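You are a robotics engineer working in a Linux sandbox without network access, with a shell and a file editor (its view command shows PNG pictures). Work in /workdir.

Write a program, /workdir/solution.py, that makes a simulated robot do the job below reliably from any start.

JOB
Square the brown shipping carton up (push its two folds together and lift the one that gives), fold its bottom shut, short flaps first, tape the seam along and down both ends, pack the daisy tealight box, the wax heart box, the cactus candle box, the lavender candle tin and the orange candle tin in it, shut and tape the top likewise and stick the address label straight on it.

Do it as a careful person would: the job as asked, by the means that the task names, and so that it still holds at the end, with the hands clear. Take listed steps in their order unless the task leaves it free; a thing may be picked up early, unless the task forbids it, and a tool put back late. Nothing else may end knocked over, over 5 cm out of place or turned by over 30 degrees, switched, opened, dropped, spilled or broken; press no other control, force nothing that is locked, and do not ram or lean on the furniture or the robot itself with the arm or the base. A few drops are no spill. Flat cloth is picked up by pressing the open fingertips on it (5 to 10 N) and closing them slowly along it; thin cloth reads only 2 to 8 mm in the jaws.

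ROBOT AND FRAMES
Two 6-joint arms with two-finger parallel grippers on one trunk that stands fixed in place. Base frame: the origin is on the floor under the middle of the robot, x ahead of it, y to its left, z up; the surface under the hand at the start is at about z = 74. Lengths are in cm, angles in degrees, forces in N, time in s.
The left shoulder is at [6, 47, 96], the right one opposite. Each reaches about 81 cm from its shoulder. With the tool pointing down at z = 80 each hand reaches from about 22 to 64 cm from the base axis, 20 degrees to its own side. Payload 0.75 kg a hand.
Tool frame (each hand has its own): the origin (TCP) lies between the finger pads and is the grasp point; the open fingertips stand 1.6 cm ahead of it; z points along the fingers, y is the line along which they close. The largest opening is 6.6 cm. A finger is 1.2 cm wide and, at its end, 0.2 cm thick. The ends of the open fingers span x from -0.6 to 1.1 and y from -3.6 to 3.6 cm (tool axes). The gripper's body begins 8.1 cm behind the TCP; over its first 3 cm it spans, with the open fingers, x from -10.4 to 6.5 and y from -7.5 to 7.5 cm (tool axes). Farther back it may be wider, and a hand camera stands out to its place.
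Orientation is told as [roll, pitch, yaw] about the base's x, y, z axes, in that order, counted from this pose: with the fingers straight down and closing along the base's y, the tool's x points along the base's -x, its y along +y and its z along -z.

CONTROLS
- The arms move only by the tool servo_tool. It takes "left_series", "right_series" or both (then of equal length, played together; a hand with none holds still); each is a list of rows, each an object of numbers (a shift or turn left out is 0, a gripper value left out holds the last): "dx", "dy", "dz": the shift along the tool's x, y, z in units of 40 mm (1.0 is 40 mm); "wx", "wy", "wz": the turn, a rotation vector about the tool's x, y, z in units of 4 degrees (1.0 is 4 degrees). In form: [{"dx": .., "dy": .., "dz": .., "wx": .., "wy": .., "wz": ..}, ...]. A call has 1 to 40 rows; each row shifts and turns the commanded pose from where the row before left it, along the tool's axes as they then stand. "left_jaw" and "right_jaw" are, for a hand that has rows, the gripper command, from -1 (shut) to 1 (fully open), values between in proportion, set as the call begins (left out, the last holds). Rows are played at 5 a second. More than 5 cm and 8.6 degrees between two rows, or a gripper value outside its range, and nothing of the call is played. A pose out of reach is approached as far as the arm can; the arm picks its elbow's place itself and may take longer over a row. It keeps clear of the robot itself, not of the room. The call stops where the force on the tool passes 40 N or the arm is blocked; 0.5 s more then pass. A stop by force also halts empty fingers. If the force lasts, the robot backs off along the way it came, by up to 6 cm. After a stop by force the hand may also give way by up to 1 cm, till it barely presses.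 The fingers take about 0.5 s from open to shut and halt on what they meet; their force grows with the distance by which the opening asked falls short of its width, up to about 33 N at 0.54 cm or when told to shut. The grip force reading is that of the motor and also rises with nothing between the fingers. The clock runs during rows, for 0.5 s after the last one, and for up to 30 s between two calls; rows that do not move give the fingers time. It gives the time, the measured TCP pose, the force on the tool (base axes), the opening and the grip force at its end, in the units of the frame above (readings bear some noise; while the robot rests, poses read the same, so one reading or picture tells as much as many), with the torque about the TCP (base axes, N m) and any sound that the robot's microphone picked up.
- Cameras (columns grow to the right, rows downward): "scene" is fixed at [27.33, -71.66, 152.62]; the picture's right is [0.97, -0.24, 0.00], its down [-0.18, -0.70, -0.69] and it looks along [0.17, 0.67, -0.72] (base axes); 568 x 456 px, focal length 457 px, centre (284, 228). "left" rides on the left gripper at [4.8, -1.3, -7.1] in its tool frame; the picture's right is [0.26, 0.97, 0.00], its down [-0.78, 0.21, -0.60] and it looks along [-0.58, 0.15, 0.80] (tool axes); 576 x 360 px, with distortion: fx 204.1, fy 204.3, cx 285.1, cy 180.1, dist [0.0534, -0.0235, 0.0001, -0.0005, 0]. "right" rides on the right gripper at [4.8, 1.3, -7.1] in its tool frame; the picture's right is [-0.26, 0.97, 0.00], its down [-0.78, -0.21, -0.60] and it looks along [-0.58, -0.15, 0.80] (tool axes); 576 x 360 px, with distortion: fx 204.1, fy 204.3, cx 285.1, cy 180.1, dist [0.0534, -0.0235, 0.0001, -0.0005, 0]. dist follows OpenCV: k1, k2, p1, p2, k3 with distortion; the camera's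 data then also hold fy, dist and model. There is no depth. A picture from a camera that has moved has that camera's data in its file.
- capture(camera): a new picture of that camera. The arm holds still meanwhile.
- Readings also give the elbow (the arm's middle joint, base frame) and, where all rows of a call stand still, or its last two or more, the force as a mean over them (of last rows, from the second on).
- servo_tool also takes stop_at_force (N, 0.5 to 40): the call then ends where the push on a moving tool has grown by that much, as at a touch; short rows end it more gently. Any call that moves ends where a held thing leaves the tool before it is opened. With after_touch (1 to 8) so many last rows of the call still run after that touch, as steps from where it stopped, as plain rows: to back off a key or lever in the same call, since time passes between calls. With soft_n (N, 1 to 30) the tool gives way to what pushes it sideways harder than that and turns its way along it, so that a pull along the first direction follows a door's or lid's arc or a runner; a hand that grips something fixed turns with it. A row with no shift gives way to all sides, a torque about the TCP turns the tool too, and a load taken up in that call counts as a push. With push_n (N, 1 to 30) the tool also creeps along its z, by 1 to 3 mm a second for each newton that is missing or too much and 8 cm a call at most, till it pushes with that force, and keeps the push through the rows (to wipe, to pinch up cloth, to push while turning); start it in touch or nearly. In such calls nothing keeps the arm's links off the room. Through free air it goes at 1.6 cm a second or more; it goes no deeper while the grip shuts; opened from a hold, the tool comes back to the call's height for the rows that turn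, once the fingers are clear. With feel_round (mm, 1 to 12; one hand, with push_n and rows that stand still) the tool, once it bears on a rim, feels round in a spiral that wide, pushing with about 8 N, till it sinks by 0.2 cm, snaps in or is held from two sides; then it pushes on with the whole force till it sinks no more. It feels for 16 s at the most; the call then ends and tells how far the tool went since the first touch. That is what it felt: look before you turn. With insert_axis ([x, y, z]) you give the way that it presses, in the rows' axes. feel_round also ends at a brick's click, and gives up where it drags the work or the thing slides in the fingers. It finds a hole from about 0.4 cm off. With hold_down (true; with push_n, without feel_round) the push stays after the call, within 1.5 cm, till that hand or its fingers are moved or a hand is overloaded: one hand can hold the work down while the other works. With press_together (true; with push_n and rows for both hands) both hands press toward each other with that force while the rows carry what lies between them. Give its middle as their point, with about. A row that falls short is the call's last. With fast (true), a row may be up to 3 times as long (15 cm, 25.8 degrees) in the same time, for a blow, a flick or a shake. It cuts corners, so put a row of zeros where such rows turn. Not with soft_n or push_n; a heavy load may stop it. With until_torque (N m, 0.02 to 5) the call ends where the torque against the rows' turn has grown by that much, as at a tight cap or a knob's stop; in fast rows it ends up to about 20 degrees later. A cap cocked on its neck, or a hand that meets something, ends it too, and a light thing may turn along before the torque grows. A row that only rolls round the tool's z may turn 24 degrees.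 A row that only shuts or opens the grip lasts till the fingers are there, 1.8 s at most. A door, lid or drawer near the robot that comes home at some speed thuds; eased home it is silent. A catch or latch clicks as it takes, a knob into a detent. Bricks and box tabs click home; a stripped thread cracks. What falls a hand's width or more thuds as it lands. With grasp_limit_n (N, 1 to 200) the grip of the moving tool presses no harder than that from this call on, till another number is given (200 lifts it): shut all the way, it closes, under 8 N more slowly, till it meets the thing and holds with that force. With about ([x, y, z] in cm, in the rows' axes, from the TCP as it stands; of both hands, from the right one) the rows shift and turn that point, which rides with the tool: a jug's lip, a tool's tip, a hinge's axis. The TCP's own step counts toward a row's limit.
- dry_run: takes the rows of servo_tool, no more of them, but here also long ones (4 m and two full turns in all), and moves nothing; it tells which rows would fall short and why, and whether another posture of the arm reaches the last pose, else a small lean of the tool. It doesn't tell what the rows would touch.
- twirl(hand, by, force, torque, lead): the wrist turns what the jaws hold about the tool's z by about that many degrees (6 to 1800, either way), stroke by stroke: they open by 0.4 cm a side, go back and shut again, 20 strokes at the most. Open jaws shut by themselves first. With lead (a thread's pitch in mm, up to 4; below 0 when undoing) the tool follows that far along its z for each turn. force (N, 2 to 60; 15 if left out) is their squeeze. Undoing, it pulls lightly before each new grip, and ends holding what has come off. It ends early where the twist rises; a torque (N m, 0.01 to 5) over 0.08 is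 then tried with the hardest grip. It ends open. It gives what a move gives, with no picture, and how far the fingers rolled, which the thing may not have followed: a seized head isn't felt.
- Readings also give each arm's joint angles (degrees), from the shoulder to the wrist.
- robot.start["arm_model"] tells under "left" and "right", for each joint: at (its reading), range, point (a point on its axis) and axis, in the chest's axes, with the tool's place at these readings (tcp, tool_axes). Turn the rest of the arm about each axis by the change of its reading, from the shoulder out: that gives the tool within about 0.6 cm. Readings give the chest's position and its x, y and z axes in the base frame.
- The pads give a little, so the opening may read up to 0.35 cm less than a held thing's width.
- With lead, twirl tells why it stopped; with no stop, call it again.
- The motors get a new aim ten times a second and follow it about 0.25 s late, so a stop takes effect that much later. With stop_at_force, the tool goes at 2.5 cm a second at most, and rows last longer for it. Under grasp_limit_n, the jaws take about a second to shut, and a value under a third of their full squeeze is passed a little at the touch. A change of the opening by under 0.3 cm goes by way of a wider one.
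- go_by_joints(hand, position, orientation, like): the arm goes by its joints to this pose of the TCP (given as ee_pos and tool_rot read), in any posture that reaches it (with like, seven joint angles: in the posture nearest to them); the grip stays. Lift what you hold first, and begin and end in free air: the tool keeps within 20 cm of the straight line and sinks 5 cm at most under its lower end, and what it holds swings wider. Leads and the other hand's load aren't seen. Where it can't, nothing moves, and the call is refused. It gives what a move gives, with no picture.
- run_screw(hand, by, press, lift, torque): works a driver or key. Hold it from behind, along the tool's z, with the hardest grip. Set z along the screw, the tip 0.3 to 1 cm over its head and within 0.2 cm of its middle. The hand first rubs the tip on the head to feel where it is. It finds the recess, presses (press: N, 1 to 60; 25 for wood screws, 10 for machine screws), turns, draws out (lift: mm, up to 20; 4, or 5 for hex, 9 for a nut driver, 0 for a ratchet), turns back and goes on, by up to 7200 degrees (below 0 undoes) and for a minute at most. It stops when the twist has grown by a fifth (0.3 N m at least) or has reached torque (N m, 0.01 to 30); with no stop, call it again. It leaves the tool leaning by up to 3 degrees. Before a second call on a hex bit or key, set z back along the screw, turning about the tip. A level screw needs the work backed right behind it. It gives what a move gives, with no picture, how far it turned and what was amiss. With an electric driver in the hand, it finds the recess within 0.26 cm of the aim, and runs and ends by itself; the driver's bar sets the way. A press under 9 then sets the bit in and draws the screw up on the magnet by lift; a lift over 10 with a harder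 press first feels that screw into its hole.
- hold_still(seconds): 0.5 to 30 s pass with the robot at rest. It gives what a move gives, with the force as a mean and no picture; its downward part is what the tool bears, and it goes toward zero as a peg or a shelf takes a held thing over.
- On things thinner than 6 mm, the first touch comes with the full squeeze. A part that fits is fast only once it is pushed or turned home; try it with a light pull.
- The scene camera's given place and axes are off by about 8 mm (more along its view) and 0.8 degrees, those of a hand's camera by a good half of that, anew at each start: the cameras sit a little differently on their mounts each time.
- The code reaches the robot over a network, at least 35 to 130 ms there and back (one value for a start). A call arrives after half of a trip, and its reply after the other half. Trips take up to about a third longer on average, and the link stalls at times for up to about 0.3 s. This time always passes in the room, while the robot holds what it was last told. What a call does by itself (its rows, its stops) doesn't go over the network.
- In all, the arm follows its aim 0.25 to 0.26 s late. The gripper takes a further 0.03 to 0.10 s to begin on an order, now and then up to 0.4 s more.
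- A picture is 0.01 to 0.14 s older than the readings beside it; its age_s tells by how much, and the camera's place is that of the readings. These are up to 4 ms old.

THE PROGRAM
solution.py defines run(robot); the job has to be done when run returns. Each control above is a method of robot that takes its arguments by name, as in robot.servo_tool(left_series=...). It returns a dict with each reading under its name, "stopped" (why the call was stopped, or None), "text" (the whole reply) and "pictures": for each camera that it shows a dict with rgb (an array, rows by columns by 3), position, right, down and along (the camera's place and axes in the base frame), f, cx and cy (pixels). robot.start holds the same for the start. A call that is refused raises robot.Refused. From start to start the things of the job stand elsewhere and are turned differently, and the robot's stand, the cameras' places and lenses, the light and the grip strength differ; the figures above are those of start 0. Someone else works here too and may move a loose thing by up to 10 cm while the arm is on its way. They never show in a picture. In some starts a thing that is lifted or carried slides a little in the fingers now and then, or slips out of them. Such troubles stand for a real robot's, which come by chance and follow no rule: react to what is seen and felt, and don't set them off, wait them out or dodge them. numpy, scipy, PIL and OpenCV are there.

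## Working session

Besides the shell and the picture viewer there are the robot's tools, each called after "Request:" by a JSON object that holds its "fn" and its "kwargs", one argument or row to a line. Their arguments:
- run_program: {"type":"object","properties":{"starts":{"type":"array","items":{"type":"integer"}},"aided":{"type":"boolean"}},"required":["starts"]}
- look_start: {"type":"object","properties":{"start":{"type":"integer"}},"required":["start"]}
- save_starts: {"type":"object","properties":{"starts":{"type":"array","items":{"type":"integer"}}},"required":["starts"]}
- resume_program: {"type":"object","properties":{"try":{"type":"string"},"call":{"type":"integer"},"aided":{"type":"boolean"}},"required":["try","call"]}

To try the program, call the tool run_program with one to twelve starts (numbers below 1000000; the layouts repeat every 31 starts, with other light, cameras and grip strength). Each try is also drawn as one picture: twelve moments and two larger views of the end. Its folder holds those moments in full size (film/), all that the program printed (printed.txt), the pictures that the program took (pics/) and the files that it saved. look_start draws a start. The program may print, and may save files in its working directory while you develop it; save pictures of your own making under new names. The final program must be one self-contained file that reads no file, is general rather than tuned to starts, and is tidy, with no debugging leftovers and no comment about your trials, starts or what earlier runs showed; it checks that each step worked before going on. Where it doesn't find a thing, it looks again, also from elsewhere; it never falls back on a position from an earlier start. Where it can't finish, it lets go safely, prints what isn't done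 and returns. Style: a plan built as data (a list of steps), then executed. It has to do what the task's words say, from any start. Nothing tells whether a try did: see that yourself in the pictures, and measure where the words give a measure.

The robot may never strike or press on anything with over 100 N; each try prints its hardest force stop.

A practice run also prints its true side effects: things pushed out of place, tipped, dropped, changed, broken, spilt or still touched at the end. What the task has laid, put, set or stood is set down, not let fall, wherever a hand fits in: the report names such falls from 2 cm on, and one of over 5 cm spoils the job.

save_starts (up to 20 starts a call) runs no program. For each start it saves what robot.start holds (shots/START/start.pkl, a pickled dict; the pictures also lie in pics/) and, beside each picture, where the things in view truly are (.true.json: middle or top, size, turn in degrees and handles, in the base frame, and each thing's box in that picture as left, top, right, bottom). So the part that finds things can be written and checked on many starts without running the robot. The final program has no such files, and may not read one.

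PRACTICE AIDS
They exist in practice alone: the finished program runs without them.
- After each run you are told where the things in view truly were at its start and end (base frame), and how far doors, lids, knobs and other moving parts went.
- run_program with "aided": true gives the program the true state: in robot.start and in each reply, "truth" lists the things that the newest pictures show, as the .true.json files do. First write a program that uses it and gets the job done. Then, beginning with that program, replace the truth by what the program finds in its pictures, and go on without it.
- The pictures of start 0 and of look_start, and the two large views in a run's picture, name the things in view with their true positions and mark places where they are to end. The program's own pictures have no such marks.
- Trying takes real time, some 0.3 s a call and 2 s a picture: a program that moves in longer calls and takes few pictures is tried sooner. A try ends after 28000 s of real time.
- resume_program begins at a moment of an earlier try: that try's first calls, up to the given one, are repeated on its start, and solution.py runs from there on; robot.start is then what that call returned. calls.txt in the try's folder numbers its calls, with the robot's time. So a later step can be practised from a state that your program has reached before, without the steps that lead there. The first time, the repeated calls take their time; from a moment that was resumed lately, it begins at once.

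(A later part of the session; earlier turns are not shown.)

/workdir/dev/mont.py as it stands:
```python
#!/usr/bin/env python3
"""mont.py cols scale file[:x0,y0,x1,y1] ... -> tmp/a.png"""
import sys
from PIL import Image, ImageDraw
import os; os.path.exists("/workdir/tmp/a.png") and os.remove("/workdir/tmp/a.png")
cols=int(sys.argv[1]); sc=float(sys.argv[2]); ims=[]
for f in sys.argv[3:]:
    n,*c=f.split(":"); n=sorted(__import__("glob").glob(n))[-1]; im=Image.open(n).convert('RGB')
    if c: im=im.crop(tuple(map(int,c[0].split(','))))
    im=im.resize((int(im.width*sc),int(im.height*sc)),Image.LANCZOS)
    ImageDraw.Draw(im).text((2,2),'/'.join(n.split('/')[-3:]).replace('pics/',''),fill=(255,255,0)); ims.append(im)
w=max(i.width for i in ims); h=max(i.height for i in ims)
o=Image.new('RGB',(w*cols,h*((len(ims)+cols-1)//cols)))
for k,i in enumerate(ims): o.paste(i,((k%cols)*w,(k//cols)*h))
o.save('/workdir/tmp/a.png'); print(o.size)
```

```bash
cd /workdir && cat src/c_motion.py
```

```text
# ---------------------------------------------------------------------------------------------------------------------
# Moving
# ---------------------------------------------------------------------------------------------------------------------

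ROWS_PER_SECOND, ROWS_PER_CALL = 5, 40
AMPLE = 1.5  # a gap beyond which more room is of no further use
ATTITUDES = np.array([turn(Z, heading) @ turn(Y, lean) @ turn(Z, roll - heading) @ POINTING_DOWN
                      for lean in range(0, 91, 6)
                      for heading in np.linspace(0, 360, max(1, int(40 * sin(lean))), endpoint=False)
                      for roll in range(0, 360, 15)])


@dataclass
class Press:
    """A waypoint at which the tool is to exert a force and a moment."""
    pose: Pose
    force: np.ndarray = field(default_factory=lambda: np.zeros(3))
    moment: np.ndarray = field(default_factory=lambda: np.zeros(3))


def gap_to(obstacles, centres, radii):
    """The least gap between balls and the table or any obstacle, for each set of centres."""
    gap = centres[..., 2] - TABLE
    for block in obstacles:
        gap = np.minimum(gap, block.distance(centres))
    return (gap - radii).min(-1)


def touching(point, normal, axes, opening=0.0):
    """The tool's place, or a stack of places, at which the foremost corner of its fingertips meets a surface."""
    proud = 0.6 * np.abs(axes[..., 0] @ normal) + (opening / 2 + 0.2) * np.abs(axes[..., 1] @ normal)
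    return point + proud[..., None] * normal - axes @ vec(0.25, 0, FINGERTIP)


def touch(point, normal, axes, force=0.0):
    """The waypoint at which the fingertips push square on a surface."""
    return Press(Pose(touching(point, normal, axes), axes), -force * normal)


def astride(line, normal, leans=range(-75, 76, 5)):
    """The attitudes that put both fingertips on a line in a surface."""
    return np.array([turn(line, lean) @ axes_along(-normal, side * line) for side in SIDES for lean in leans])


@dataclass
class Stage:
    """A moment of a stroke: the tool poses that would serve, what is in the way, and a cost for each pose."""
    places: np.ndarray
    attitudes: np.ndarray
    obstacles: list
    cost: np.ndarray = 0.0


def choose_attitudes(arm, stages, opening):
    """One attitude for each stage, with room for the hand, easy postures and little turning; and the least ease."""
    balls = arm.hand_balls(opening)
    balls[:, 3] -= np.clip(1.5 + 0.2 * balls[:, 2], 0, 2) + (balls[:, 2] > 0)
    trail = []
    for stage in stages:
        q, stretch = arm.solve(stage.places, stage.attitudes)
        ease = np.minimum(arm.comfort(q, stretch), AMPLE)
        near = np.flatnonzero(ease > ease.max() - 3)
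        q, cost = q[near], np.broadcast_to(stage.cost, len(ease))[near]
        ease = np.minimum(ease[near], gap_to(stage.obstacles, *arm.hull(q, balls)))
        cost = cost + (AMPLE - ease) * (1 + AMPLE - ease) + np.abs(q[:, [3, 5]]).sum(1) / 2000
        kept = np.flatnonzero(cost < cost.min() + 6)
        kept = kept[np.argsort(cost[kept])[:1200]]
        q, ease, cost, attitudes, before = q[kept], ease[kept], cost[kept], stage.attitudes[near[kept]], None
        if trail:
            last_q, _, last_cost, last_attitudes, _ = trail[-1]
            total = (last_cost + 5 * cdist(attitudes.reshape(-1, 9), last_attitudes.reshape(-1, 9), "sqeuclidean")
                     + np.maximum(cdist(q, last_q, "chebyshev") - 50, 0) / 4)
            before, cost = total.argmin(1), cost + total.min(1)
        trail.append((q, ease, cost, attitudes, before))
    index, chosen, least = np.argmin(trail[-1][2]), [], AMPLE
    for _, ease, _, attitudes, before in reversed(trail):
        chosen.insert(0, attitudes[index])
        least = min(least, ease[index])
        index = None if before is None else before[index]
    return chosen, least


class Body:
    """Both arms and the link to the robot."""

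    def __init__(self, robot):
        self.robot = robot
        self.reading = robot.start
        self.heard = ""
        self.left, self.right = self.arms = Arm("left"), Arm("right")
        for arm in self.arms:
            arm.q = self.joints(arm)
            droop = arm.q[[1, 2, 4]].sum() - 180
            arm.command = Pose(arm.pose_at(arm.q - droop * vec(0, 0.78, 0.22, 0, 0, 0)).p, POINTING_DOWN)

    def other(self, arm):
        return self.left if arm is self.right else self.right

    def joints(self, arm):
        return np.delete(self.reading[f"{arm.name}_joint angles"], 2) + arm.zero_error

    def tool(self, arm):
        """Where the tool truly is."""
        return arm.pose_at(self.joints(arm))

    def width(self, arm):
        return self.reading[f"{arm.name}_grip_width"]

    def play(self, tracks, jaws=None, **options):
        """Send each arm along its track, a list of (joint angles, give) with one entry a row."""
        commands = {}
        for arm, track in tracks.items():
            commands[arm] = [arm.command]
            for q, give in track:
                arm.rubbing = np.clip(arm.rubbing + (q - arm.q) / 0.25, -1, 1)
                arm.q, arm.give = q, give
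                commands[arm].append(arm.command_for(q + give))
            arm.command = commands[arm][-1]
        steps = {arm: [a.inverse() @ b for a, b in zip(poses, poses[1:])] for arm, poses in commands.items()}
        rows = {arm: [] for arm in tracks}
        for together in zip(*steps.values()):
            parts = 1 + int(max(max(np.linalg.norm(s.p) / 4.9, angle_between(s.R, np.eye(3)) / 8.4) for s in together))
            for arm, step in zip(steps, together):
                poses = [Pose().toward(step, part / parts) for part in range(parts + 1)]
                for a, b in zip(poses, poses[1:]):
                    row = np.r_[a.local(b.p), to_rotvec(a.R.T @ b.R)] / 4
                    rows[arm].append(dict(zip(("dx", "dy", "dz", "wx", "wy", "wz"), row.tolist())))
        for arm, opening in (jaws or {}).items():
            arm.opening = opening
            options[f"{arm.name}_jaw"] = float(np.clip(2 * opening / WIDE - 1, -1, 1))
        self.heard = ""
        for begin in range(0, max(map(len, rows.values())), ROWS_PER_CALL):
            series = {f"{arm.name}_series": row[begin:begin + ROWS_PER_CALL] for arm, row in rows.items()}
            self.reading = self.robot.servo_tool(**series, **options)
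            text = self.reading["text"]
            self.heard += " ".join(line for line in text.split("\n") if line.startswith("heard"))
            if self.reading["stopped"] or "out of reach" in text:
                for arm in tracks:
                    arm.rubbing = np.zeros(6)
                    self.anchor(arm)
                raise Trouble(f"a move ended early: {self.reading['stopped'] or 'out of reach'}")

    def anchor(self, arm):
        """Take the arm, which must hang free, to be meant where it is. This cancels drift in the commanded pose."""
        arm.q, arm.give = self.joints(arm), np.zeros(6)
        arm.command = arm.command_for(arm.q)

    def stroke(self, paths, speed=5.0, turn_rate=30.0, dwell=0.0, **options):
        """Move tools in step along straight lines through waypoints, each a Pose or a Press, and dwell at the last."""
        tracks = {arm: [(arm.q, arm.give)] for arm in paths}
        for waypoints in zip(*paths.values()):
            goals = [goal if isinstance(goal, Press) else Press(goal) for goal in waypoints]
            starts = [arm.pose_at(tracks[arm][-1][0]) for arm in paths]
            seconds = max(max(np.linalg.norm(goal.pose.p - start.p) / speed,
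                              angle_between(goal.pose.R, start.R) / turn_rate) for goal, start in zip(goals, starts))
            ends = [arm.give_for(arm.joints_for(goal.pose, tracks[arm][-1][0]), goal.force, goal.moment)
                    for arm, goal in zip(paths, goals)]
            seconds = max(seconds, *(np.abs(end - tracks[arm][-1][1]).max() / 3 for arm, end in zip(paths, ends)))
            shares = np.linspace(0, 1, 2 + int(seconds * ROWS_PER_SECOND))[1:]
            for arm, start, goal, end in zip(paths, starts, goals, ends):
                give = tracks[arm][-1][1]
                for share in shares:
                    q = arm.joints_for(start.toward(goal.pose, share), tracks[arm][-1][0])
                    tracks[arm].append((q, give + share * (end - give)))
        rest = round(dwell * ROWS_PER_SECOND)
        self.play({arm: track[1:] + track[-1:] * rest for arm, track in tracks.items()}, **options)

    def move(self, arm, *waypoints, **options):
        self.stroke({arm: waypoints}, **options)

    def set_jaws(self, arm, opening, seconds=0.4, **options):
        self.play({arm: [(arm.q, arm.give)] * round(seconds * ROWS_PER_SECOND)}, {arm: opening}, **options)

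    def clearance(self, arm, q, obstacles, opening):
        """The least gap around the arm and its load, the other arm included, for a stack of joint angles."""
        other = self.other(arm)
        centres, radii = arm.hull(q, np.r_[arm.hand_balls(opening), arm.load])
        (theirs,), their_radii = other.hull(other.q[None], np.r_[other.hand_balls(other.opening), other.load])
        apart = (cdist(centres.reshape(-1, 3), theirs) - their_radii).min(1).reshape(centres.shape[:2])
        return np.minimum(gap_to(obstacles, centres, radii), (apart - radii).min(1))

    def route(self, arm, goal, obstacles, opening, room=2.5):
        """Joint angles to pass on the way to goal, found by jiggling two via points until the way is clear."""
        weights = vec(1, 1, 0.8, 0.35, 0.35, 0.25)
        at_start, at_goal = self.clearance(arm, np.array([arm.q, goal]), obstacles, opening)

        def judge(vias):
            nodes = np.array([arm.q, *vias, goal])
            marks = np.r_[0, np.cumsum(np.linalg.norm(np.diff(nodes, axis=0) * weights, axis=1))]
            along = np.linspace(0, marks[-1], int(marks[-1] / 2) + 3)
            q = np.array([np.interp(along, marks, joint) for joint in nodes.T]).T
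            needed = np.minimum(room, np.minimum(at_start + 0.15 * along, at_goal + 0.15 * along[::-1]) - 0.1)
            lack = np.maximum(needed - self.clearance(arm, q, obstacles, opening), 0)
            return marks[-1] + 40 * lack.max() + 3 * lack.sum(), (lack - 0.6 * np.maximum(needed, 0.8)).max(), lack.max()

        chance = np.random.default_rng(0)
        straight = np.array([arm.q + (goal - arm.q) * share for share in (0.25, 0.75)])
        for raised in (0, 15, 30, 45):
            best = straight - raised * vec(0, 1, 0.3, 0, 0, 0)
            verdict = judge(best)
            for attempt in range(400):
                if verdict[2] == 0 and (attempt == 0 or attempt > 100):
                    break
                jiggle = chance.normal(size=(chance.choice([1, 2]), 6)) * chance.choice([2, 5, 12]) / weights ** 0.7
                vias = np.clip(best + jiggle * (chance.random((2, 1)) < 0.75),
                               (-60, -45, 30, -160, 12, -165), (100, 66, 165, 160, 110, 165))
                if (rival := judge(vias)) < verdict:
                    best, verdict = vias, rival
            if verdict[1] <= 0:
                return [*best, goal]
        raise Trouble(f"no clear way for the {arm.name} arm")

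    def travel(self, arm, goal, obstacles, opening=None, speed=18.0):
        """Go through free air to a pose or to joint angles."""
        goal = arm.joints_for(goal) if isinstance(goal, Pose) else goal
        nodes = [arm.q, *self.route(arm, goal, obstacles, arm.opening if opening is None else opening)]
        fine = np.concatenate([np.linspace(a, b, 30) for a, b in zip(nodes, nodes[1:])])
        _, wrist, tool = arm.links(fine)
        seconds = np.max([np.linalg.norm(np.diff(wrist + HAND * tool[..., 2], axis=0), axis=1) / speed,
                          angle_between(tool[1:], tool[:-1]) / 38, np.abs(np.diff(fine, axis=0)).max(1) / 60], 0)
        rows = np.r_[0, np.cumsum(seconds)] * ROWS_PER_SECOND
        pace = np.r_[0.35, 0.7, np.ones(int(rows[-1])), 0.6, 0.25]
        times = np.cumsum(pace) / pace.sum() * rows[-1]
        track = np.array([np.interp(times, rows, joint) for joint in fine.T]).T
        self.play({arm: [(q, np.zeros(6)) for q in track]}, None if opening is None else {arm: opening})
        self.anchor(arm)
```

```bash
cd /workdir && cat src/d_things.py src/f_carton.py; cat dev/harness.py; cat dev/b dev/lg dev/last
```

```text
# ---------------------------------------------------------------------------------------------------------------------
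# The things of the job
# ---------------------------------------------------------------------------------------------------------------------

CARD, FLAP = 0.35, 8.5
HALF_LENGTH, HALF_WIDTH = 12.175, 8.675  # from the carton's middle to the middles of its walls
SHORT_HINGE, LONG_HINGE = 4.7, 5.05      # half the heights of the walls
END, TOP = HALF_LENGTH + CARD / 2, LONG_HINGE + CARD / 2
STRAIGHT, CLOSED = (0, 0, 0, 0), (90, 90, 90, 90)
PLATFORM = Block(Pose((0, 0, 70)), (20, 70, 13.3))


@dataclass
class Carton:
    """The carton. Its x runs along the long walls, and its z along the tube toward the end that is being worked on.

    Flaps are listed in the order of their walls: +x, -x, +y, -y. Their angles count inward from straight.
    """
    pose: Pose
    skew: float = 0.0
    upper: tuple = STRAIGHT
    lower: tuple = STRAIGHT

    def wall(self, index):
        """The frame of a wall, with x outward and z along the tube."""
        side = SIDES[index % 2]
        if index < 2:
            return self.pose @ level(side * HALF_LENGTH, 0, 0, 90 - 90 * side - self.skew)
        return self.pose @ level(side * HALF_WIDTH * sin(self.skew), side * HALF_WIDTH * cos(self.skew), 0, 90 * side)

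    def flap(self, index, end=1):
        """The frame of a flap, at the middle of its crease, with x outward and z toward its free edge."""
        hinge = Pose((0, 0, end * (SHORT_HINGE if index < 2 else LONG_HINGE)), turn(X, 90 - 90 * end))
        return self.wall(index) @ hinge @ Pose(R=turn(Y, -(self.upper if end > 0 else self.lower)[index]))

    def panels(self):
        widths, heights = (8.5, 8.5, 12, 12), (SHORT_HINGE, SHORT_HINGE, LONG_HINGE, LONG_HINGE)
        walls = [Block(self.wall(i), (CARD / 2, widths[i], heights[i])) for i in range(4)]
        return walls + [Block(self.flap(i, end) @ Pose((0, 0, FLAP / 2)), (CARD / 2, widths[i] - 0.3, FLAP / 2))
                        for end in SIDES for i in range(4)]

    def at(self, pose, **changes):
        return replace(self, pose=pose, **changes)

    def bottom(self):
        return min(panel.pose.p[2] - np.abs(panel.pose.R[2]) @ panel.half for panel in self.panels())

    def resting(self, gap=0.0):
        """The same carton raised or lowered so that it is a gap above the table."""
        return self.at(self.pose.shifted((TABLE + gap - self.bottom()) * Z))


# ---------------------------------------------------------------------------------------------------------------------
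# Handling the carton
# ---------------------------------------------------------------------------------------------------------------------

HOLD_FORCE = 6.0


def way_of(carton, goal, roll, hold):
    """The carton, squared, at the key moments of being lifted, rolled about its x, carried and set down at a goal."""
    start = replace(carton, skew=0.0).resting()
    swing = wrap(goal.yaw - start.pose.yaw)
    end = start.at(Pose(goal.p, turn(Z, swing) @ start.pose.R @ turn(X, roll))).resting()
    shares = np.linspace(0, 1, 3 + abs(roll) // 18)
    spots = start.pose(hold) + np.minimum(shares * (1 + abs(roll) // 180), 1)[:, None] * (end.pose(hold) - start.pose(hold))
    axes = [turn(Z, swing * min(share * (1 + abs(roll) // 180), 1)) @ start.pose.R @ turn(X, roll * share) for share in shares]
    aloft = [start.at(Pose(spot - R @ hold, R)).resting(2.5 if roll else 1.2) for spot, R in zip(spots, axes)]
    heights = vec(*(key.pose(hold)[2] for key in aloft))
    arch = np.minimum(np.maximum.accumulate(heights), np.maximum.accumulate(heights[::-1])[::-1])
    return [start, *(key.at(key.pose.shifted(rise * Z)) for key, rise in zip(aloft, arch - heights)), end]


def carry(job, goal, rolls=(0,), holds=(vec(0, 0, 1.5),), slants=(0,)):
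    """Carry the carton between the hands to a goal, rolling it on the way by the handiest of the given angles.

    The open right hand steers one end wall with both fingertips; the shut left one is the pivot at the other.
    """
    body, left, right = job.body, job.body.left, job.body.right
    clutter = job.obstacles(without="carton")

    def plan(arm, side, way, hold, options, opening):
        stages = []
        for key in way:
            attitudes = options(key.pose.R)
            places = touching(key.pose(hold + side * END * X), side * key.pose.R[:, 0], attitudes)
            stages.append(Stage(places, attitudes, clutter + key.panels()))
        return choose_attitudes(arm, stages, opening)

    plans = []
    for roll, hold, slant in itertools.product(rolls, holds, slants):
        way, line = way_of(job.carton, goal, roll, hold), turn(X, slant)[:, 1]
        attitudes, ease = plan(right, -1, way, hold, lambda axes: astride(axes @ line, -axes[:, 0]), WIDE)
        log('plan',roll,hold,slant,round(ease,2))
        plans.append((ease, way, hold, attitudes))
    _, way, hold, steering = max(plans, key=lambda option: round(option[0], 1))
    pivoting, e = plan(left, 1, way, hold, lambda axes: ATTITUDES[ATTITUDES[..., 2] @ axes[:, 0] < -0.5], SHUT)
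    log('pivot',e)

    def grip(index, force, gap=0.0):
        pose = way[index].pose
        return {arm: touch(pose(hold + side * (END + gap) * X), side * pose.R[:, 0], attitudes[index], force)
                for arm, side, attitudes in ((left, 1, pivoting), (right, -1, steering))}

    def follow(*grips, **options):
        body.stroke({arm: [waypoints[arm] for waypoints in grips] for arm in body.arms}, **options)

    room = 2 + HALF_WIDTH * abs(sin(job.carton.skew))
    for arm, opening in ((right, WIDE), (left, SHUT)):
        body.travel(arm, grip(0, 0, room)[arm].pose, job.obstacles(), opening)
    follow(grip(0, 0), grip(0, HOLD_FORCE), speed=2.5)
    follow(*(grip(index, HOLD_FORCE) for index in range(1, len(way))), speed=7)
    follow(grip(-1, 0), grip(-1, 0, 2.5), speed=2.5)
    job.carton = way[-1]


class FlapPair:
    """Two opposite flaps, pushed by both hands at once so that the light carton stays where it is."""

    def __init__(self, job, hands, course, along=0.0):
        """hands: for each arm, (flap, opening). course: the flaps' angles with the distances from the crease."""
        self.job, self.hands, self.along = job, hands, along
        self.angles, self.radii = np.array(course, float).T
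        self.way = np.sign(self.angles[-1] - self.angles[0])
        self.attitudes, self.ease = {}, AMPLE
        for arm, (flap, opening) in hands.items():
            between = Block(Pose(job.carton.pose(0, 0, 30), job.carton.wall(flap).R), (0, 22, 22))
            stages = []
            for angle in self.angles:
                point, normal = self.spot(flap, angle)
                crease = job.carton.wall(flap).R[:, 1]
                options = ATTITUDES if opening == SHUT else astride(crease, Z, range(-90, 91, 5))
                obstacles = job.obstacles(without="carton") + self.carton_at(angle).panels() + [between]
                stages.append(Stage(touching(point, normal, options), options, obstacles))
            self.attitudes[arm], ease = choose_attitudes(arm, stages, opening)
            self.ease = min(self.ease, ease)

    def carton_at(self, angle, **changes):
        moved = [flap for flap, _ in self.hands.values()]
        carton = self.job.carton
        return replace(carton, upper=tuple(angle if i in moved else carton.upper[i] for i in range(4)), **changes)

    def spot(self, flap, angle, **changes):
        """Where a hand pushes on a flap, and the normal there."""
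        frame = self.carton_at(angle, **changes).flap(flap)
        radius = np.interp(self.way * angle, self.way * self.angles, self.radii)
        point = frame(self.way * CARD / 2, 0, radius) + self.along * self.job.carton.pose.R[:, 0]
        return point, self.way * frame.R[:, 0]

    def waypoint(self, arm, angle, force=0.0, gap=0.0, **changes):
        point, normal = self.spot(self.hands[arm][0], angle, **changes)
        mark = np.interp(self.way * angle, self.way * self.angles, np.arange(len(self.angles)))
        before, after = (Pose(R=self.attitudes[arm][int(index)]) for index in (np.floor(mark), np.ceil(mark)))
        return touch(point + gap * normal, normal, before.toward(after, mark % 1).R, force)

    def approach(self, gap=2.5):
        for arm, (_, opening) in self.hands.items():
            self.job.body.travel(arm, self.waypoint(arm, self.angles[0], gap=gap).pose, self.job.obstacles(), opening)

    def push(self, angles, force=0.0, **options):
        paths = {arm: [self.waypoint(arm, angle, force) for angle in angles] for arm in self.hands}
        self.job.body.stroke(paths, **options)


# ======================= development harness =======================
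import pickle, json, os, sys, time, traceback
np.set_printoptions(precision=2, suppress=True, linewidth=200)
def log(*a):
    with open('log.txt','a') as f: print(*a,file=f)
class Spy:
    def __init__(s,robot): s.r=robot; s.start=robot.start; s.n=0; s.T={}; s.note(robot.start); s.mock=(type(robot).__name__=='M')
    def __getstate__(s): return {k:v for k,v in s.__dict__.items() if k not in('r','start')}
    def note(s,r):
        for t in r.get('truth') or []: s.T[t['name'].replace('brown shipping ','').replace('carton ','')]=dict(t,n=s.n)
        extra=[l[:250] for l in r.get('text','').split('\n') if l and not l.startswith(('left_','right_','clock','chest','left joints','right joints','truth','stops so far','heard: rip'))]
        if extra and 'clock' in r: log('  TEXT',s.n,extra)
        return r
    def servo_tool(s,**k): s.n+=1; return s.note(s.r.servo_tool(**k))
    def hold_still(s,**k): s.n+=1; return s.note(s.r.hold_still(**k))
    def capture(s,camera):
        s.n+=1
        if s.mock: return {}
        r=s.note(s.r.capture(camera=camera)); cv2.imwrite(f'c{s.n:03d}_{camera[0]}.png',r['pictures'][camera]['rgb'][...,::-1]); return r
class Pk(pickle.Pickler):
    def persistent_id(s,o): return o.__name__ if isinstance(o,type) and globals().get(o.__name__) is o and o.__module__==Pose.__module__ else None
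class Un(pickle.Unpickler):
    def persistent_load(s,n): return globals()[n]
def mark(b,tag=''):
    b.reading={k:v for k,v in b.reading.items() if k not in('pictures','truth')}
    with open(f'st{b.robot.n:03d}.pkl','wb') as f: Pk(f).dump(b)
    log(f'== mark {b.robot.n} {tag} t={b.reading.get("clock")}')
def restore(robot,run,n):
    b=Un(open(f'/workdir/runs/{run}/st{n:03d}.pkl','rb')).load(); b.robot.r=robot; b.robot.mock=(type(robot).__name__=='M')
    if b.robot.mock: robot.b=b
    return b
def cap(b,*cs):
    for c in cs: b.robot.capture(camera=c)
def show(b,tag='',arms=None):
    o=f'#{b.robot.n} {tag}'
    for a in arms or b.arms:
        t=b.tool(a); o+=f" | {a.name[0]} tip={t(0,0,1.6).round(1)} e={(t.p-a.pose.p).round(1)} F={np.round(b.reading[a.name+'_force']).astype(int)} q={a.q.round().astype(int)}"
    log(o)
def tbox(b):
    t=b.robot.T['carton']; P=level(*t['centre'],t['yaw']+180); s=b.robot.T['inside']['top']
    if P.R[1,0]<0: P=level(*t['centre'],t['yaw'])
    return level(s[0],s[1],t['centre'][2],P.yaw) if b.robot.T['inside']['n']>=t['n'] else Pose(P(0,-8.675*(1 if t['centre'][2]>84 else -1),0),P.R)
def tstate(b,tag=''):
    T={k:t for k,t in b.robot.T.items() if t['n']==b.robot.n}; o=f'#{b.robot.n} {tag}'
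    if 'carton' in T: t=T['carton']; o+=f" box {tbox(b).p.round(1)} {t['yaw']} tilt {t['tilt']}"
    o+=''.join(f" {k[0]}W {T[k]['now']}" for k in('left wall','right wall') if k in T)
    log(o+''.join(f" {k[0]}{e[0].upper()} {T[f'{k} {e} flap']['now']:.0f}" for e in('bottom','top') for k in('left','right','front','back') if f'{k} {e} flap' in T))
def tclutter(b,skip=()):
    return [Block(level(*t['centre'],t['yaw']),vec(*t['size'])/2) for k,t in b.robot.T.items() if k.endswith(('box','tin','feeder','label')) and k not in skip]+[Block(Pose((0,0,70)),(20,70,13.3))]
def tgun(b,guess):
    if b.robot.mock: return guess
    t=b.robot.T['red tape gun']; c=vec(*t['centre']); h=vec(*t['handles'][0]); f=lambda x:from_rotvec(x)@guess.R
    x=least_squares(lambda x:np.r_[(f(x)@vec(9.33,0,1.78)-(c-h))/.05,(np.degrees(np.arccos(-f(x)[2,1]))-t['tilt'])/.4*(t['tilt']>5),x*.05,(x@guess.R[:,0])*.7],np.zeros(3)).x
    return Pose(h,f(x))
def run(robot):
    t0=time.time()
    try: main(robot)
    except Exception as e: log('ABORT',repr(e),[(f.name,f.line[:60]) for f in traceback.extract_tb(e.__traceback__)[1:5]])
    log('wall',round(time.time()-t0),'cpu',round(time.process_time()))
#!/bin/sh
cd /workdir; cat src/*.py dev/harness.py > solution.py; for f in "$@"; do cat dev/$f >> solution.py; done
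[ -n "$NOMOCK" ] || python3 dev/mock2.py
#!/bin/sh
cd /workdir; cat ${1:-$(dev/last)}/log.txt | sed 's/  */ /g; s/\[ /[/g; s/ \]/]/g' | cut -c1-230
#!/bin/bash
ls -d /workdir/runs/*/ | sort | tail -${1:-1} | head -1
```

```bash
cd /workdir && for f in x1 x2 x3 x4 steps e7 e13 mock2; do echo "--- $f"; cat dev/$f.py; done
```

```text
--- x1
ROLLER=vec(23.55,0,-3.35)
GUN_BALLS=np.array([(x,0,0,1.7) for x in(-4.5,-2,.5,3,5.5)]+[(13.2+3*cos(a),0,2.55+3*sin(a),3.2) for a in range(0,360,45)]+[(x,y,z,1.4) for y in(-1.6,1.6) for x,z in((23.55,-3.35),(21.5,-1.8),(19,-1.5))])
def old(robot,run,n):
    cmd,T,aim,qd,fs,last=pickle.load(open(f'/workdir/runs/{run}/cmds.pkl','rb'))[n]
    spy=Spy(robot); spy.start=last; spy.n=n; spy.T=T; b=Body(spy)
    if spy.mock: robot.b=b
    for a,o,e in zip(b.arms,(vec(0,.11,-.33,-1.15,-1.79,2.92),vec(-.4,.2,-.55,2.58,-2.65,2.72)),(vec(-1.15,-.36,.17),vec(-1.1,-.56,.1))):
        a.zero_error,a.base_error,a.q,a.rubbing,a.command=o,e,qd[a.name],fs[a.name],Pose(*aim[a.name])
    return b
def gun_at(C,u,z,lean,v=0):
    x=-C.R[:,0]*sin(lean)-Z*cos(lean); y=np.cross(C.R[:,0],Z); G=np.c_[x,y,np.cross(x,y)]; return Pose(C(u,v,z)-G@ROLLER,G)
def rol(b,tag=''):
    C=tbox(b); t=b.tool(b.right); G=tgun(b,t@b.grip.inverse()); ih=G.inverse()@t; T=b.robot.T
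    log(f"#{b.robot.n} {tag} rol {C.local(G(ROLLER)).round(2)} ln {np.degrees(np.arcsin(-G.R[:,0]@C.R[:,0])):.0f} ax {np.degrees(G.R[:,1]@C.R)[[0,2]].round()} ih {to_rotvec(b.grip.R@ih.R.T)[1:].round(1)} M {(b.reading["right_moment"]@C.R)[1]:.2f} w {b.width(b.right)} box {C.p[:2].round(1)} {C.yaw:.0f}",b.heard[6:])
def main(robot):
    b=old(robot,'033_start11',65); R=b.right; b.anchor(R); cap(b,'scene')
    C=tbox(b); log(C.p,C.yaw); g=b.robot.T['red tape gun']; G=Pose(g['handles'][0],turn(Z,g['yaw'])@turn(X,-90))
    obs=tclutter(b)+[Block(C.shifted(-4.2*Z),(12.35,8.85,9.4))]
    b.grip=Pose((4.5,.7,0),axes_along(vec(sin(35),cos(35),0),-Z)); P=G@b.grip
    b.travel(R,P.shifted(6*Z),obs+[Block(level(*g['centre'],g['yaw']),vec(*g['size'])/2)],5); show(b)
    b.move(R,P); show(b,arms=[R]); b.set_jaws(R,0,.6); b.move(R,P.shifted(8*Z)); b.anchor(R); R.opening=2.2
    R.load=np.c_[b.grip.local(GUN_BALLS[:,:3]),GUN_BALLS[:,3]]
    b.travel(R,gun_at(C,-16,.2,-55)@b.grip,obs); show(b); cap(b,'scene'); rol(b)
    b.grip=tgun(b,b.tool(R)@b.grip.inverse()).inverse()@b.tool(R); log(b.grip.p,b.grip.R)
    b.move(R,gun_at(C,-14.5,.2,-55)@b.grip); b.anchor(R); rol(b); cap(b,'right','left','scene'); mark(b)
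--- x2
def tape_point(b,C,u,z,phi,lean,N,D,v=0):
    U=C.R[:,0]; n=-U*sin(phi)-Z*cos(phi); t=U*cos(phi)-Z*sin(phi)
    G=gun_at(C,u+1.1*sin(phi),z+1.1*cos(phi),lean,v); P=G@b.grip; F=N*n+D*t
    M=(np.cross(G(ROLLER)-P.p,F)+np.cross(G(11.5,0,1.5)-P.p,2.8*Z))/100
    return Press(Pose(P.p,turn(G.R[:,1],np.cross(G(ROLLER)-P.p,F)/100@G.R[:,1]/KG)@P.R),F+2.8*Z,M)
KG=.7; E,H=12.35,5.35
def relocate(b,C,u=4,v=-6.3,N=10):
    L=b.left; R=L.pose.R
    b.move(L,fingertip_at(C(7.5,0,H+2),R)); b.anchor(L); tstate(b,'left off'); b.set_jaws(L,SHUT); b.move(L,fingertip_at(C(u,v,H+1.5),R)); b.anchor(L); cap(b,'scene'); tstate(b)
    P=fingertip_at(C(u,v,H),R,.85); b.move(L,P,Press(P,-N*Z),speed=2); show(b,arms=[L])
--- x3
def main(robot):
    b=restore(robot,'045_start11',139); j=b.j; j.carton=Carton(tbox(b),0,STRAIGHT,CLOSED); L,R=b.arms
    for k,(hs,al) in enumerate((([{L:(2,SHUT),R:(3,SHUT)},{L:(3,SHUT),R:(2,SHUT)}],(0,4,7)),([{L:(0,SHUT),R:(1,SHUT)}],(0,)))):
        P=[FlapPair(j,h,[(a,6.5) for a in(0,-30,-60,-90)],x) for h in hs for x in al]; log([round(p.ease,2) for p in P]); p=max(P,key=lambda p:p.ease)
        p.approach(1.5); show(b); log(b.clearance(R,R.q[None],[],SHUT)); cap(b,'scene')
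        for a in(0,-30,-60): p.push([a,a-15,a-30],speed=4); tstate(b,a-30)
        show(b); cap(b,'scene'); b.robot.hold_still(seconds=4); tstate(b)
        b.stroke({a:[a.pose.shifted(9*Z)] for a in b.arms}); cap(b,'scene'); tstate(b); j.carton=p.carton_at(-50); mark(b)
--- x4
class J:
    def __init__(s,b): s.body=b
    def obstacles(s,without=''):
        g=s.body.robot.T['red tape gun']
        return tclutter(s.body,[without])+[Block(level(*g['centre'],g['yaw']),vec(*g['size'])/2)]+(s.carton.panels() if without!='carton' else [])
--- steps
def square(b,amax=130):
    t=b.T['carton']; u=-V(cosd(t['yaw']),sind(t['yaw']),0); v=np.cross(u,UP); c=V(*t['centre'][:2],74)
    A=c+12*u; B=c-12*u; C=c-29*u; F=np.c_[u,v,UP]
    R1=choose('left',[(A+.2*UP,clutter(b)+[(c+8.5*UP-u,F,V(12,13.6,8.5))]),(A+1.5*u,clutter(b)),(A+15*UP-6*u,[])],cost=lambda R,q:abs(q[:,5])/300)
    RR=frame(-UP,-v); off=(-.3,3.4,1.6)
    L=lambda p:tip(p,R1); Rr=lambda p:tip(p,RR,(-.6,0,1.6))
    b.go(left=L(A+1.5*u+10*UP),right=Rr(C-.7*u+10*UP),left_jaw=-.9,right_jaw=1)
    b.move(L(A+1.5*u+.2*UP),Rr(C-.7*u+.1*UP),v=1.5); b.show(); b.cap('scene')
    def at(a,sq=.7):
        f=max(0,a-90)
        pa=B+24*(u*cosd(f)+UP*sind(f))+UP*.2; pc=B+17*(-u*cosd(a-f)+UP*sind(a-f))+UP*(-.5); d=unit(pc-pa)
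        return L(pa+d*sq*V(1,1,min(1,f/10))),Rr(pc-d*sq)
    b.move(*at(2),v=.5); both(b,at,np.linspace(2,amax,36)); b.show(); b.carton()
    both(b,at,np.linspace(amax,88,12)); b.show(); b.cap('scene'); b.carton()
    R2=frame(u,UP); p=b.cmd['right'][0]+RR@V(*off)
    both(b,lambda f:(None,tip(p,blend((p,RR),(p,R2),f)[1],off)),np.linspace(0,1,20)); b.show(); b.carton()
    lt=A-3.4*v+11.5*UP
    RL=choose('left',[(lt,clutter(b)+[(c+15*UP,F,V(12,16,20))]),(A+21*UP,[]),(A+17*UP+3*v,[]),(A+17*UP+3*v+6*u,[])],cost=lambda R,q:angle_to(R,R1)/200+R[:,:,2]@u)
    b.path(left=[L(A+.5*u+UP),tip(lt+u*.7,RL)],v=2); b.show(); b.carton()
    lt=lt-u*1.2; r=(b.cmd['right'][0]+u*.5,R2); m=c+8.7*UP
    def turned(th,dz):
        Q=rot(u,th); return tip(m+dz*UP+Q@(lt-m),RL),(m+dz*UP+Q@(r[0]-m),Q@r[1])
    b.move(*turned(0,0),v=.5); b.show(); b.carton()
    b.move(*turned(0,9),v=1.5); both(b,lambda a:turned(a,9),np.linspace(0,90,16)[1:]); b.cap('scene'); b.carton()
    b.move(*turned(90,5),v=1); b.show(); b.carton()
    b.shift(u*4,-u*4,v=.6); b.cap('scene'); b.carton()
--- e7
def main(b):
    square(b)
    c,u,v=box(b)
    RL=frame(-UP-.6*u,-v); RR=frame(-UP+.6*u,v)
    def short(a,r=5,gap=.2):
        d=lambda s:c+UP*4.7+s*u*12.15+r*(UP*cosd(a)-s*u*sind(a))+gap*(s*u*cosd(a)+UP*sind(a))
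        return tip(d(1),RL,(.8,0,1.6)),tip(d(-1),RR,(.8,0,1.6))
    l,r=short(0,7,4); log(ik('left',*l),ik('right',*r))
    b.shift(UP*6+u*3,UP*8-u*3); b.go(l,r,left_jaw=1,right_jaw=1); b.move(*short(0,7,1.),v=1); b.show(); b.cap('scene'); b.carton()
    b.move(*short(0,7,.2),v=.3); b.show(); b.carton()
    for a in range(0,90,15):
        both(b,lambda x:short(x,7-x/90),np.linspace(a,a+15,5)[1:]); b.carton(a+15)
    b.show(); b.cap('scene')
    for a in (60,30,0): both(b,lambda x:short(x,6.5,.5),np.linspace(a+30,a,5)[1:]); b.carton('rel')
    b.cap('scene')
--- e13
RESUME=dict(start=11,n0=38,cmds='021_start11')
BIAS=V(0,-.85,.15,0,-.15,0); FRIC=V(.15,1.15,.38,.2,.3,.25)
def axes(psi): u=V(-sind(psi),cosd(psi),0); return u,np.cross(u,UP)
def walls(c,u,v): F=np.c_[u,v,UP]; return [(c-UP*3.7,F,V(12.3,8.8,9.9))]+[(c+s*v*8.65,F,V(12,.2,13.6)) for s in(-1,1)]
def main(b):
    c,u,v=box(b); psi0=np.degrees(np.arctan2(-u[0],u[1])); log(c,psi0); obs=walls(c,u,v)
    def hold(c,psi,g):
        u,v=axes(psi)
        return tip(c+u*(12.35+g),frame(-UP-.84*u,v),(-.1,0,1.6)),tip(c-u*(12.35+g),frame(-UP+1.1*u+.6*v,v-.5*u),(-.1,0,1.6))
    l,r=hold(c,psi0,2)
    travel(b,'left',l,obs,6.6); travel(b,'right',r,obs,.3); b.move(*hold(c,psi0,-.7),v=.4); b.show(); b.carton()
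    c1=V(41.5,-15,c[2]); b.move(*hold(c+UP*1.5,psi0,-.7),v=.5)
    both(b,lambda f:hold(c+(c1-c)*f+UP*1.5,psi0+(40-psi0)*f,-.7),np.linspace(0,1,20)); b.show(); b.carton()
    b.move(*hold(c1,40,-.7),v=.4); b.show(); b.carton(); b.move(*hold(c1,40,2.5),v=.4); b.cap('scene'); b.carton()
    c,u,v=box(b)
    if hasattr(b,'mock'): c=c1; u,v=axes(40)
    log(c,u); obs=walls(c,u,v)
    hd=unit(-u-.8*v); RL=frame(-UP+hd*1.0,np.cross(UP,hd)); RR=frame(-UP+.55*v+.3*u,u)
    def long(a,r=7.3,gap=.2):
        d=lambda s:c+UP*5.05+s*v*8.65+r*(UP*cosd(a)-s*v*sind(a))+gap*(s*v*cosd(a)+UP*sind(a))+u*4
        return tip(d(1),RL,(0.3,0,1.6)),tip(d(-1),RR,(0.3,0,1.6))
    RR=frame(-UP+.55*v,u)
    l,r=long(0,7.3,2.5)
    travel(b,'left',l,obs,.3); travel(b,'right',r,obs,6.6); b.move(*long(0,7.3,1),v=1); b.cap('scene'); b.show(); b.carton()
    for a in range(0,40,8):
        both(b,long,np.r_[np.linspace(a,a+8,4),[a+8]*5*(a>8)]); b.carton(a+8); b.show()
    for a in range(40,90,25):
        both(b,lambda x:long(x,7.3-(x-40)/50),np.linspace(a,a+25,8)); b.carton(a+25); log(armgap(b))
    b.shift(right=-UP*.4); b.show(); b.cap('scene')
    b.move(left=tip(c+UP*6+u*7+v*2.5,RL,(.6,0,1.6)),v=.7); b.carton(); log(armgap(b))
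    b.move(left=tip(c+UP*6+u*7.5,RL,(.6,0,1.6)),v=.7,left_jaw=1); b.carton(); log(armgap(b))
    b.move(left=tip(c+UP*4.3+u*7.5,RL,(.6,0,1.6)),v=.4); b.show(); b.carton()
    b.shift(right=UP*6-v*10); b.cap('scene'); b.cap('left'); b.show(); b.carton()
--- mock2
import sys,os,numpy as np
os.makedirs('/workdir/tmp/mock',exist_ok=True); os.chdir('/workdir/tmp/mock'); os.system('rm -f *')
sys.path.insert(0,'/workdir'); sys.dont_write_bytecode=True
import solution as S
class M:
    is_mock=1; start={}
    def servo_tool(s,**k):
        r=dict(s.b.reading,text='heard: rip',stopped=None); r['clock']=round(r['clock']+.7+max([len(v) for v in k.values() if isinstance(v,list)]+[0])/5,1)
        for a in s.b.arms: r[a.name+'_joint angles']=np.insert(a.q-a.zero_error,2,0)
        return r
    hold_still=servo_tool
S.run(M()); os.system('cut -c1-200 log.txt | tail -%s'%os.environ.get('N',8))
```

Request:
{"fn": "resume_program", "kwargs": {
  "try": "045_start11",
  "call": 139,
  "aided": true
}}

```text
start 11: the program ran to its end; ended at 371 s after 21 calls; force stops 0; side effects: none; picture: runs/046_start11/film.png
truly, at the start (base frame, cm): brown shipping carton middle [41.7, -11.5, 74.2], turned -84.0 degrees; daisy tealight box middle [42.2, 21.9, 75.2], turned -75.0 degrees; brown shipping carton inside top [37.3, -11.9, 82.8], turned -84.0 degrees; wax heart box middle [33.7, 25.1, 75.3], turned -82.0 degrees; cactus candle box middle [31.8, 11.5, 76.0], turned -38.0 degrees; lavender candle tin middle [46.2, 9.4, 75.9], turned -85.0 degrees; orange candle tin middle [59.5, 24.9, 75.9], turned 122.0 degrees; address label middle [57.1, 12.1, 81.5], turned -80.0 degrees; brown shipping carton left bottom flap middle [32.4, -8.9, 74.9], turned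 to 0.0 degrees (shut 90.0, open 0.0); brown shipping carton front bottom flap middle [32.4, -12.4, 74.2], turned to 0.0 degrees (shut 90.0, open 0.0); brown shipping carton left wall middle [41.4, -8.0, 74.9], turned to 2.0 degrees (shut 90.0, open 0.0); brown shipping carton back bottom flap middle [34.0, -29.3, 75.2], turned to 0.0 degrees (shut 90.0, open 0.0); brown shipping carton left top flap middle [50.3, -7.1, 74.9], turned to 0.0 degrees (shut 90.0, open 0.0); label feeder middle [59.7, 12.6, 77.7], turned -80.0 degrees; brown shipping carton front top flap middle [51.1, -10.6, 74.2], turned to 0.0 degrees (shut 90.0, open 0.0); brown shipping carton back wall middle [43.4, -28.4, 75.2], turned to 178.0 degrees (shut 90.0, open 0.0)
truly, at the end (base frame, cm): brown shipping carton middle [46.2, -20.6, 79.2], turned -73.0 degrees; daisy tealight box middle [42.2, 21.9, 75.2], turned -75.0 degrees; brown shipping carton inside top [37.9, -23.2, 74.8], turned -73.0 degrees; wax heart box middle [33.7, 25.1, 75.3], turned -82.0 degrees; cactus candle box middle [31.8, 11.5, 76.0], turned -38.0 degrees; lavender candle tin middle [46.2, 9.4, 75.9], turned -85.0 degrees; orange candle tin middle [59.5, 24.9, 75.9], turned 122.0 degrees; address label middle [57.1, 12.1, 81.5], turned -80.0 degrees; brown shipping carton right top flap middle [42.4, -37.8, 86.8], turned to -48.2 degrees (shut 90.0, open 0.0); brown shipping carton left top flap middle [33.4, -8.5, 86.9], turned to -45.8 degrees (shut 90.0, open 0.0); brown shipping carton right wall middle [41.5, -34.8, 79.2], turned to 90.2 degrees (shut 90.0, open 0.0); brown shipping carton left wall middle [34.3, -11.5, 79.2], turned to 90.2 degrees (shut 90.0, open 0.0); brown shipping carton front top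 flap middle [49.5, -19.6, 86.9], turned to -52.2 degrees (shut 90.0, open 0.0); brown shipping carton right bottom flap middle [40.2, -30.6, 74.5], turned to 89.7 degrees (shut 90.0, open 0.0); red tape gun middle [47.3, -53.3, 76.9], turned 18.0 degrees; brown shipping carton back top flap middle [26.4, -26.6, 87.0], turned to -51.6 degrees (shut 90.0, open 0.0)
truly, parts that move: brown shipping carton left bottom flap turns from 90 (shut) to 0 (open) degrees: 0 at the start, 0 to 90 on the way, 89.8 at the end; brown shipping carton front bottom flap turns from 90 (shut) to 0 (open) degrees: 0 at the start, 0 to 90.1 on the way, 90 at the end; brown shipping carton left wall turns from 90 (shut) to 0 (open) degrees: 2 at the start, 2 to 90.3 on the way, 90.2 at the end; brown shipping carton back bottom flap turns from 90 (shut) to 0 (open) degrees: 0 at the start, 0 to 90.3 on the way, 90 at the end; brown shipping carton left top flap turns from 90 (shut) to 0 (open) degrees: 0 at the start, -80.2 to 4.9 on the way, -45.8 at the end; brown shipping carton front top flap turns from 90 (shut) to 0 (open) degrees: 0 at the start, -91.5 to 1.4 on the way, -52.2 at the end; brown shipping carton back wall turns from 90 (shut) to 0 (open) degrees: 178 at the start, 89.7 to 178 on the way, 89.8 at the end; brown shipping carton right wall turns from 90 (shut) to 0 (open) degrees: 90.2 at the start, 90.2 to 90.3 on the way, 90.2 at the end
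```

```bash
cd /workdir && dev/lg; ls $(dev/last)
```

```text
[np.float64(-1.09), np.float64(-0.74), np.float64(-0.78), np.float64(-1.98), np.float64(0.5), np.float64(0.95)]
#142 | l tip=[46. -10.6 91.3] e=[0. -0.1 -0.1] F=[-6 5 4] q=[50 49 49 19 42 87] | r tip=[33.3 -13.6 91.] e=[0. 0. 0.] F=[-7 -9 -2] q=[54 27 79 -7 84 -125]
[2.]
#144 -30 box [40.6 -19.1 79.2] -74.0 tilt 90 lW 90.2 rW 90.2 rB 90 fB 90 bB 90 lT -1 rT -0 fT -28 bT -19
#145 -60 box [40.6 -19.1 79.2] -74.0 tilt 90 lW 90.2 fB 90 bB 90 lT -2 rT -0 fT -62 bT -47
#146 -90 box [40.5 -18.9 79.2] -75.0 tilt 90 lW 90.2 rB 90 fB 90 bB 90 lT -2 fT -92 bT -90
#146 | l tip=[53.7 -8.5 84.8] e=[-0.6 -0.5 0.1] F=[-14 8 8] q=[40 61 48 64 33 41] | r tip=[24.6 -16.1 84.6] e=[0. -0.1 0.1] F=[2 0 8] q=[61 20 103 -6 67 -116]
#148 box [40.5 -18.9 79.2] -75.0 tilt 90 lW 90.2 fB 90 bB 90 lT -2 fT -92 bT -91
#150 box [40.4 -18.9 79.2] -75.0 tilt 90 lW 90.2 fB 90 bB 90 lT -1 rT -0 fT -52 bT -52
== mark 150 t=340.9
[np.float64(1.2)]
#152 | l tip=[40.8 -8.2 92.5] e=[-0.1 -0. 0.] F=[10 -2 17] q=[50 36 75 45 30 34] | r tip=[43.9 -28.6 90.2] e=[0. 0. 0.] F=[-11 -6 0] q=[29 37 66 -6 101 74]
[12.53]
#154 -30 box [37.3 -21.6 79.2] -72.0 tilt 90 lW 90.2 rW 90.2 rB 90 fB 90 lT -42 rT -14 fT -52 bT -52
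#155 -60 box [37.2 -22. 79.2] -72.0 tilt 90 lW 90.2 rW 90.2 rB 90 fB 90 lT -80 rT -44 fT -52
#156 -90 box [37.3 -22.1 79.8] -72.0 tilt 90 lW 90.2 rW 90.2 rB 90 fB 90 lT -46 rT -84 fT -52
#156 | l tip=[34.6 -0.3 81.8] e=[-2. 0.4 -2.4] F=[1 -2 4] q=[48 33 90 40 34 34] | r tip=[46.7 -37.4 84.6] e=[0.3 -0.3 0.4] F=[3 0 8] q=[19 38 76 -10 88 67]
#158 box [37.3 -22. 79.8] -72.0 tilt 90 lW 90.2 rW 90.2 rB 90 fB 90 lT -46 rT -85 fT -52
#160 box [37.9 -23.2 79.2] -73.0 tilt 90 lW 90.2 rW 90.2 rB 90 lT -46 rT -48 fT -52 bT -52
== mark 160 t=370.6
wall 76 cpu 19
c143_s.png
c147_s.png
c150_s.png
c153_s.png
c157_s.png
c160_s.png
calls.txt
film
film.png
log.txt
pics
printed.txt
solution.py
st150.pkl
st160.pkl
```

```bash
cd /workdir && d=$(dev/last) && python3 dev/mont.py 3 1 $d/c143_s.png $d/c147_s.png $d/c150_s.png $d/c153_s.png $d/c157_s.png $d/c160_s.png
```

```text
(1704, 912)
```

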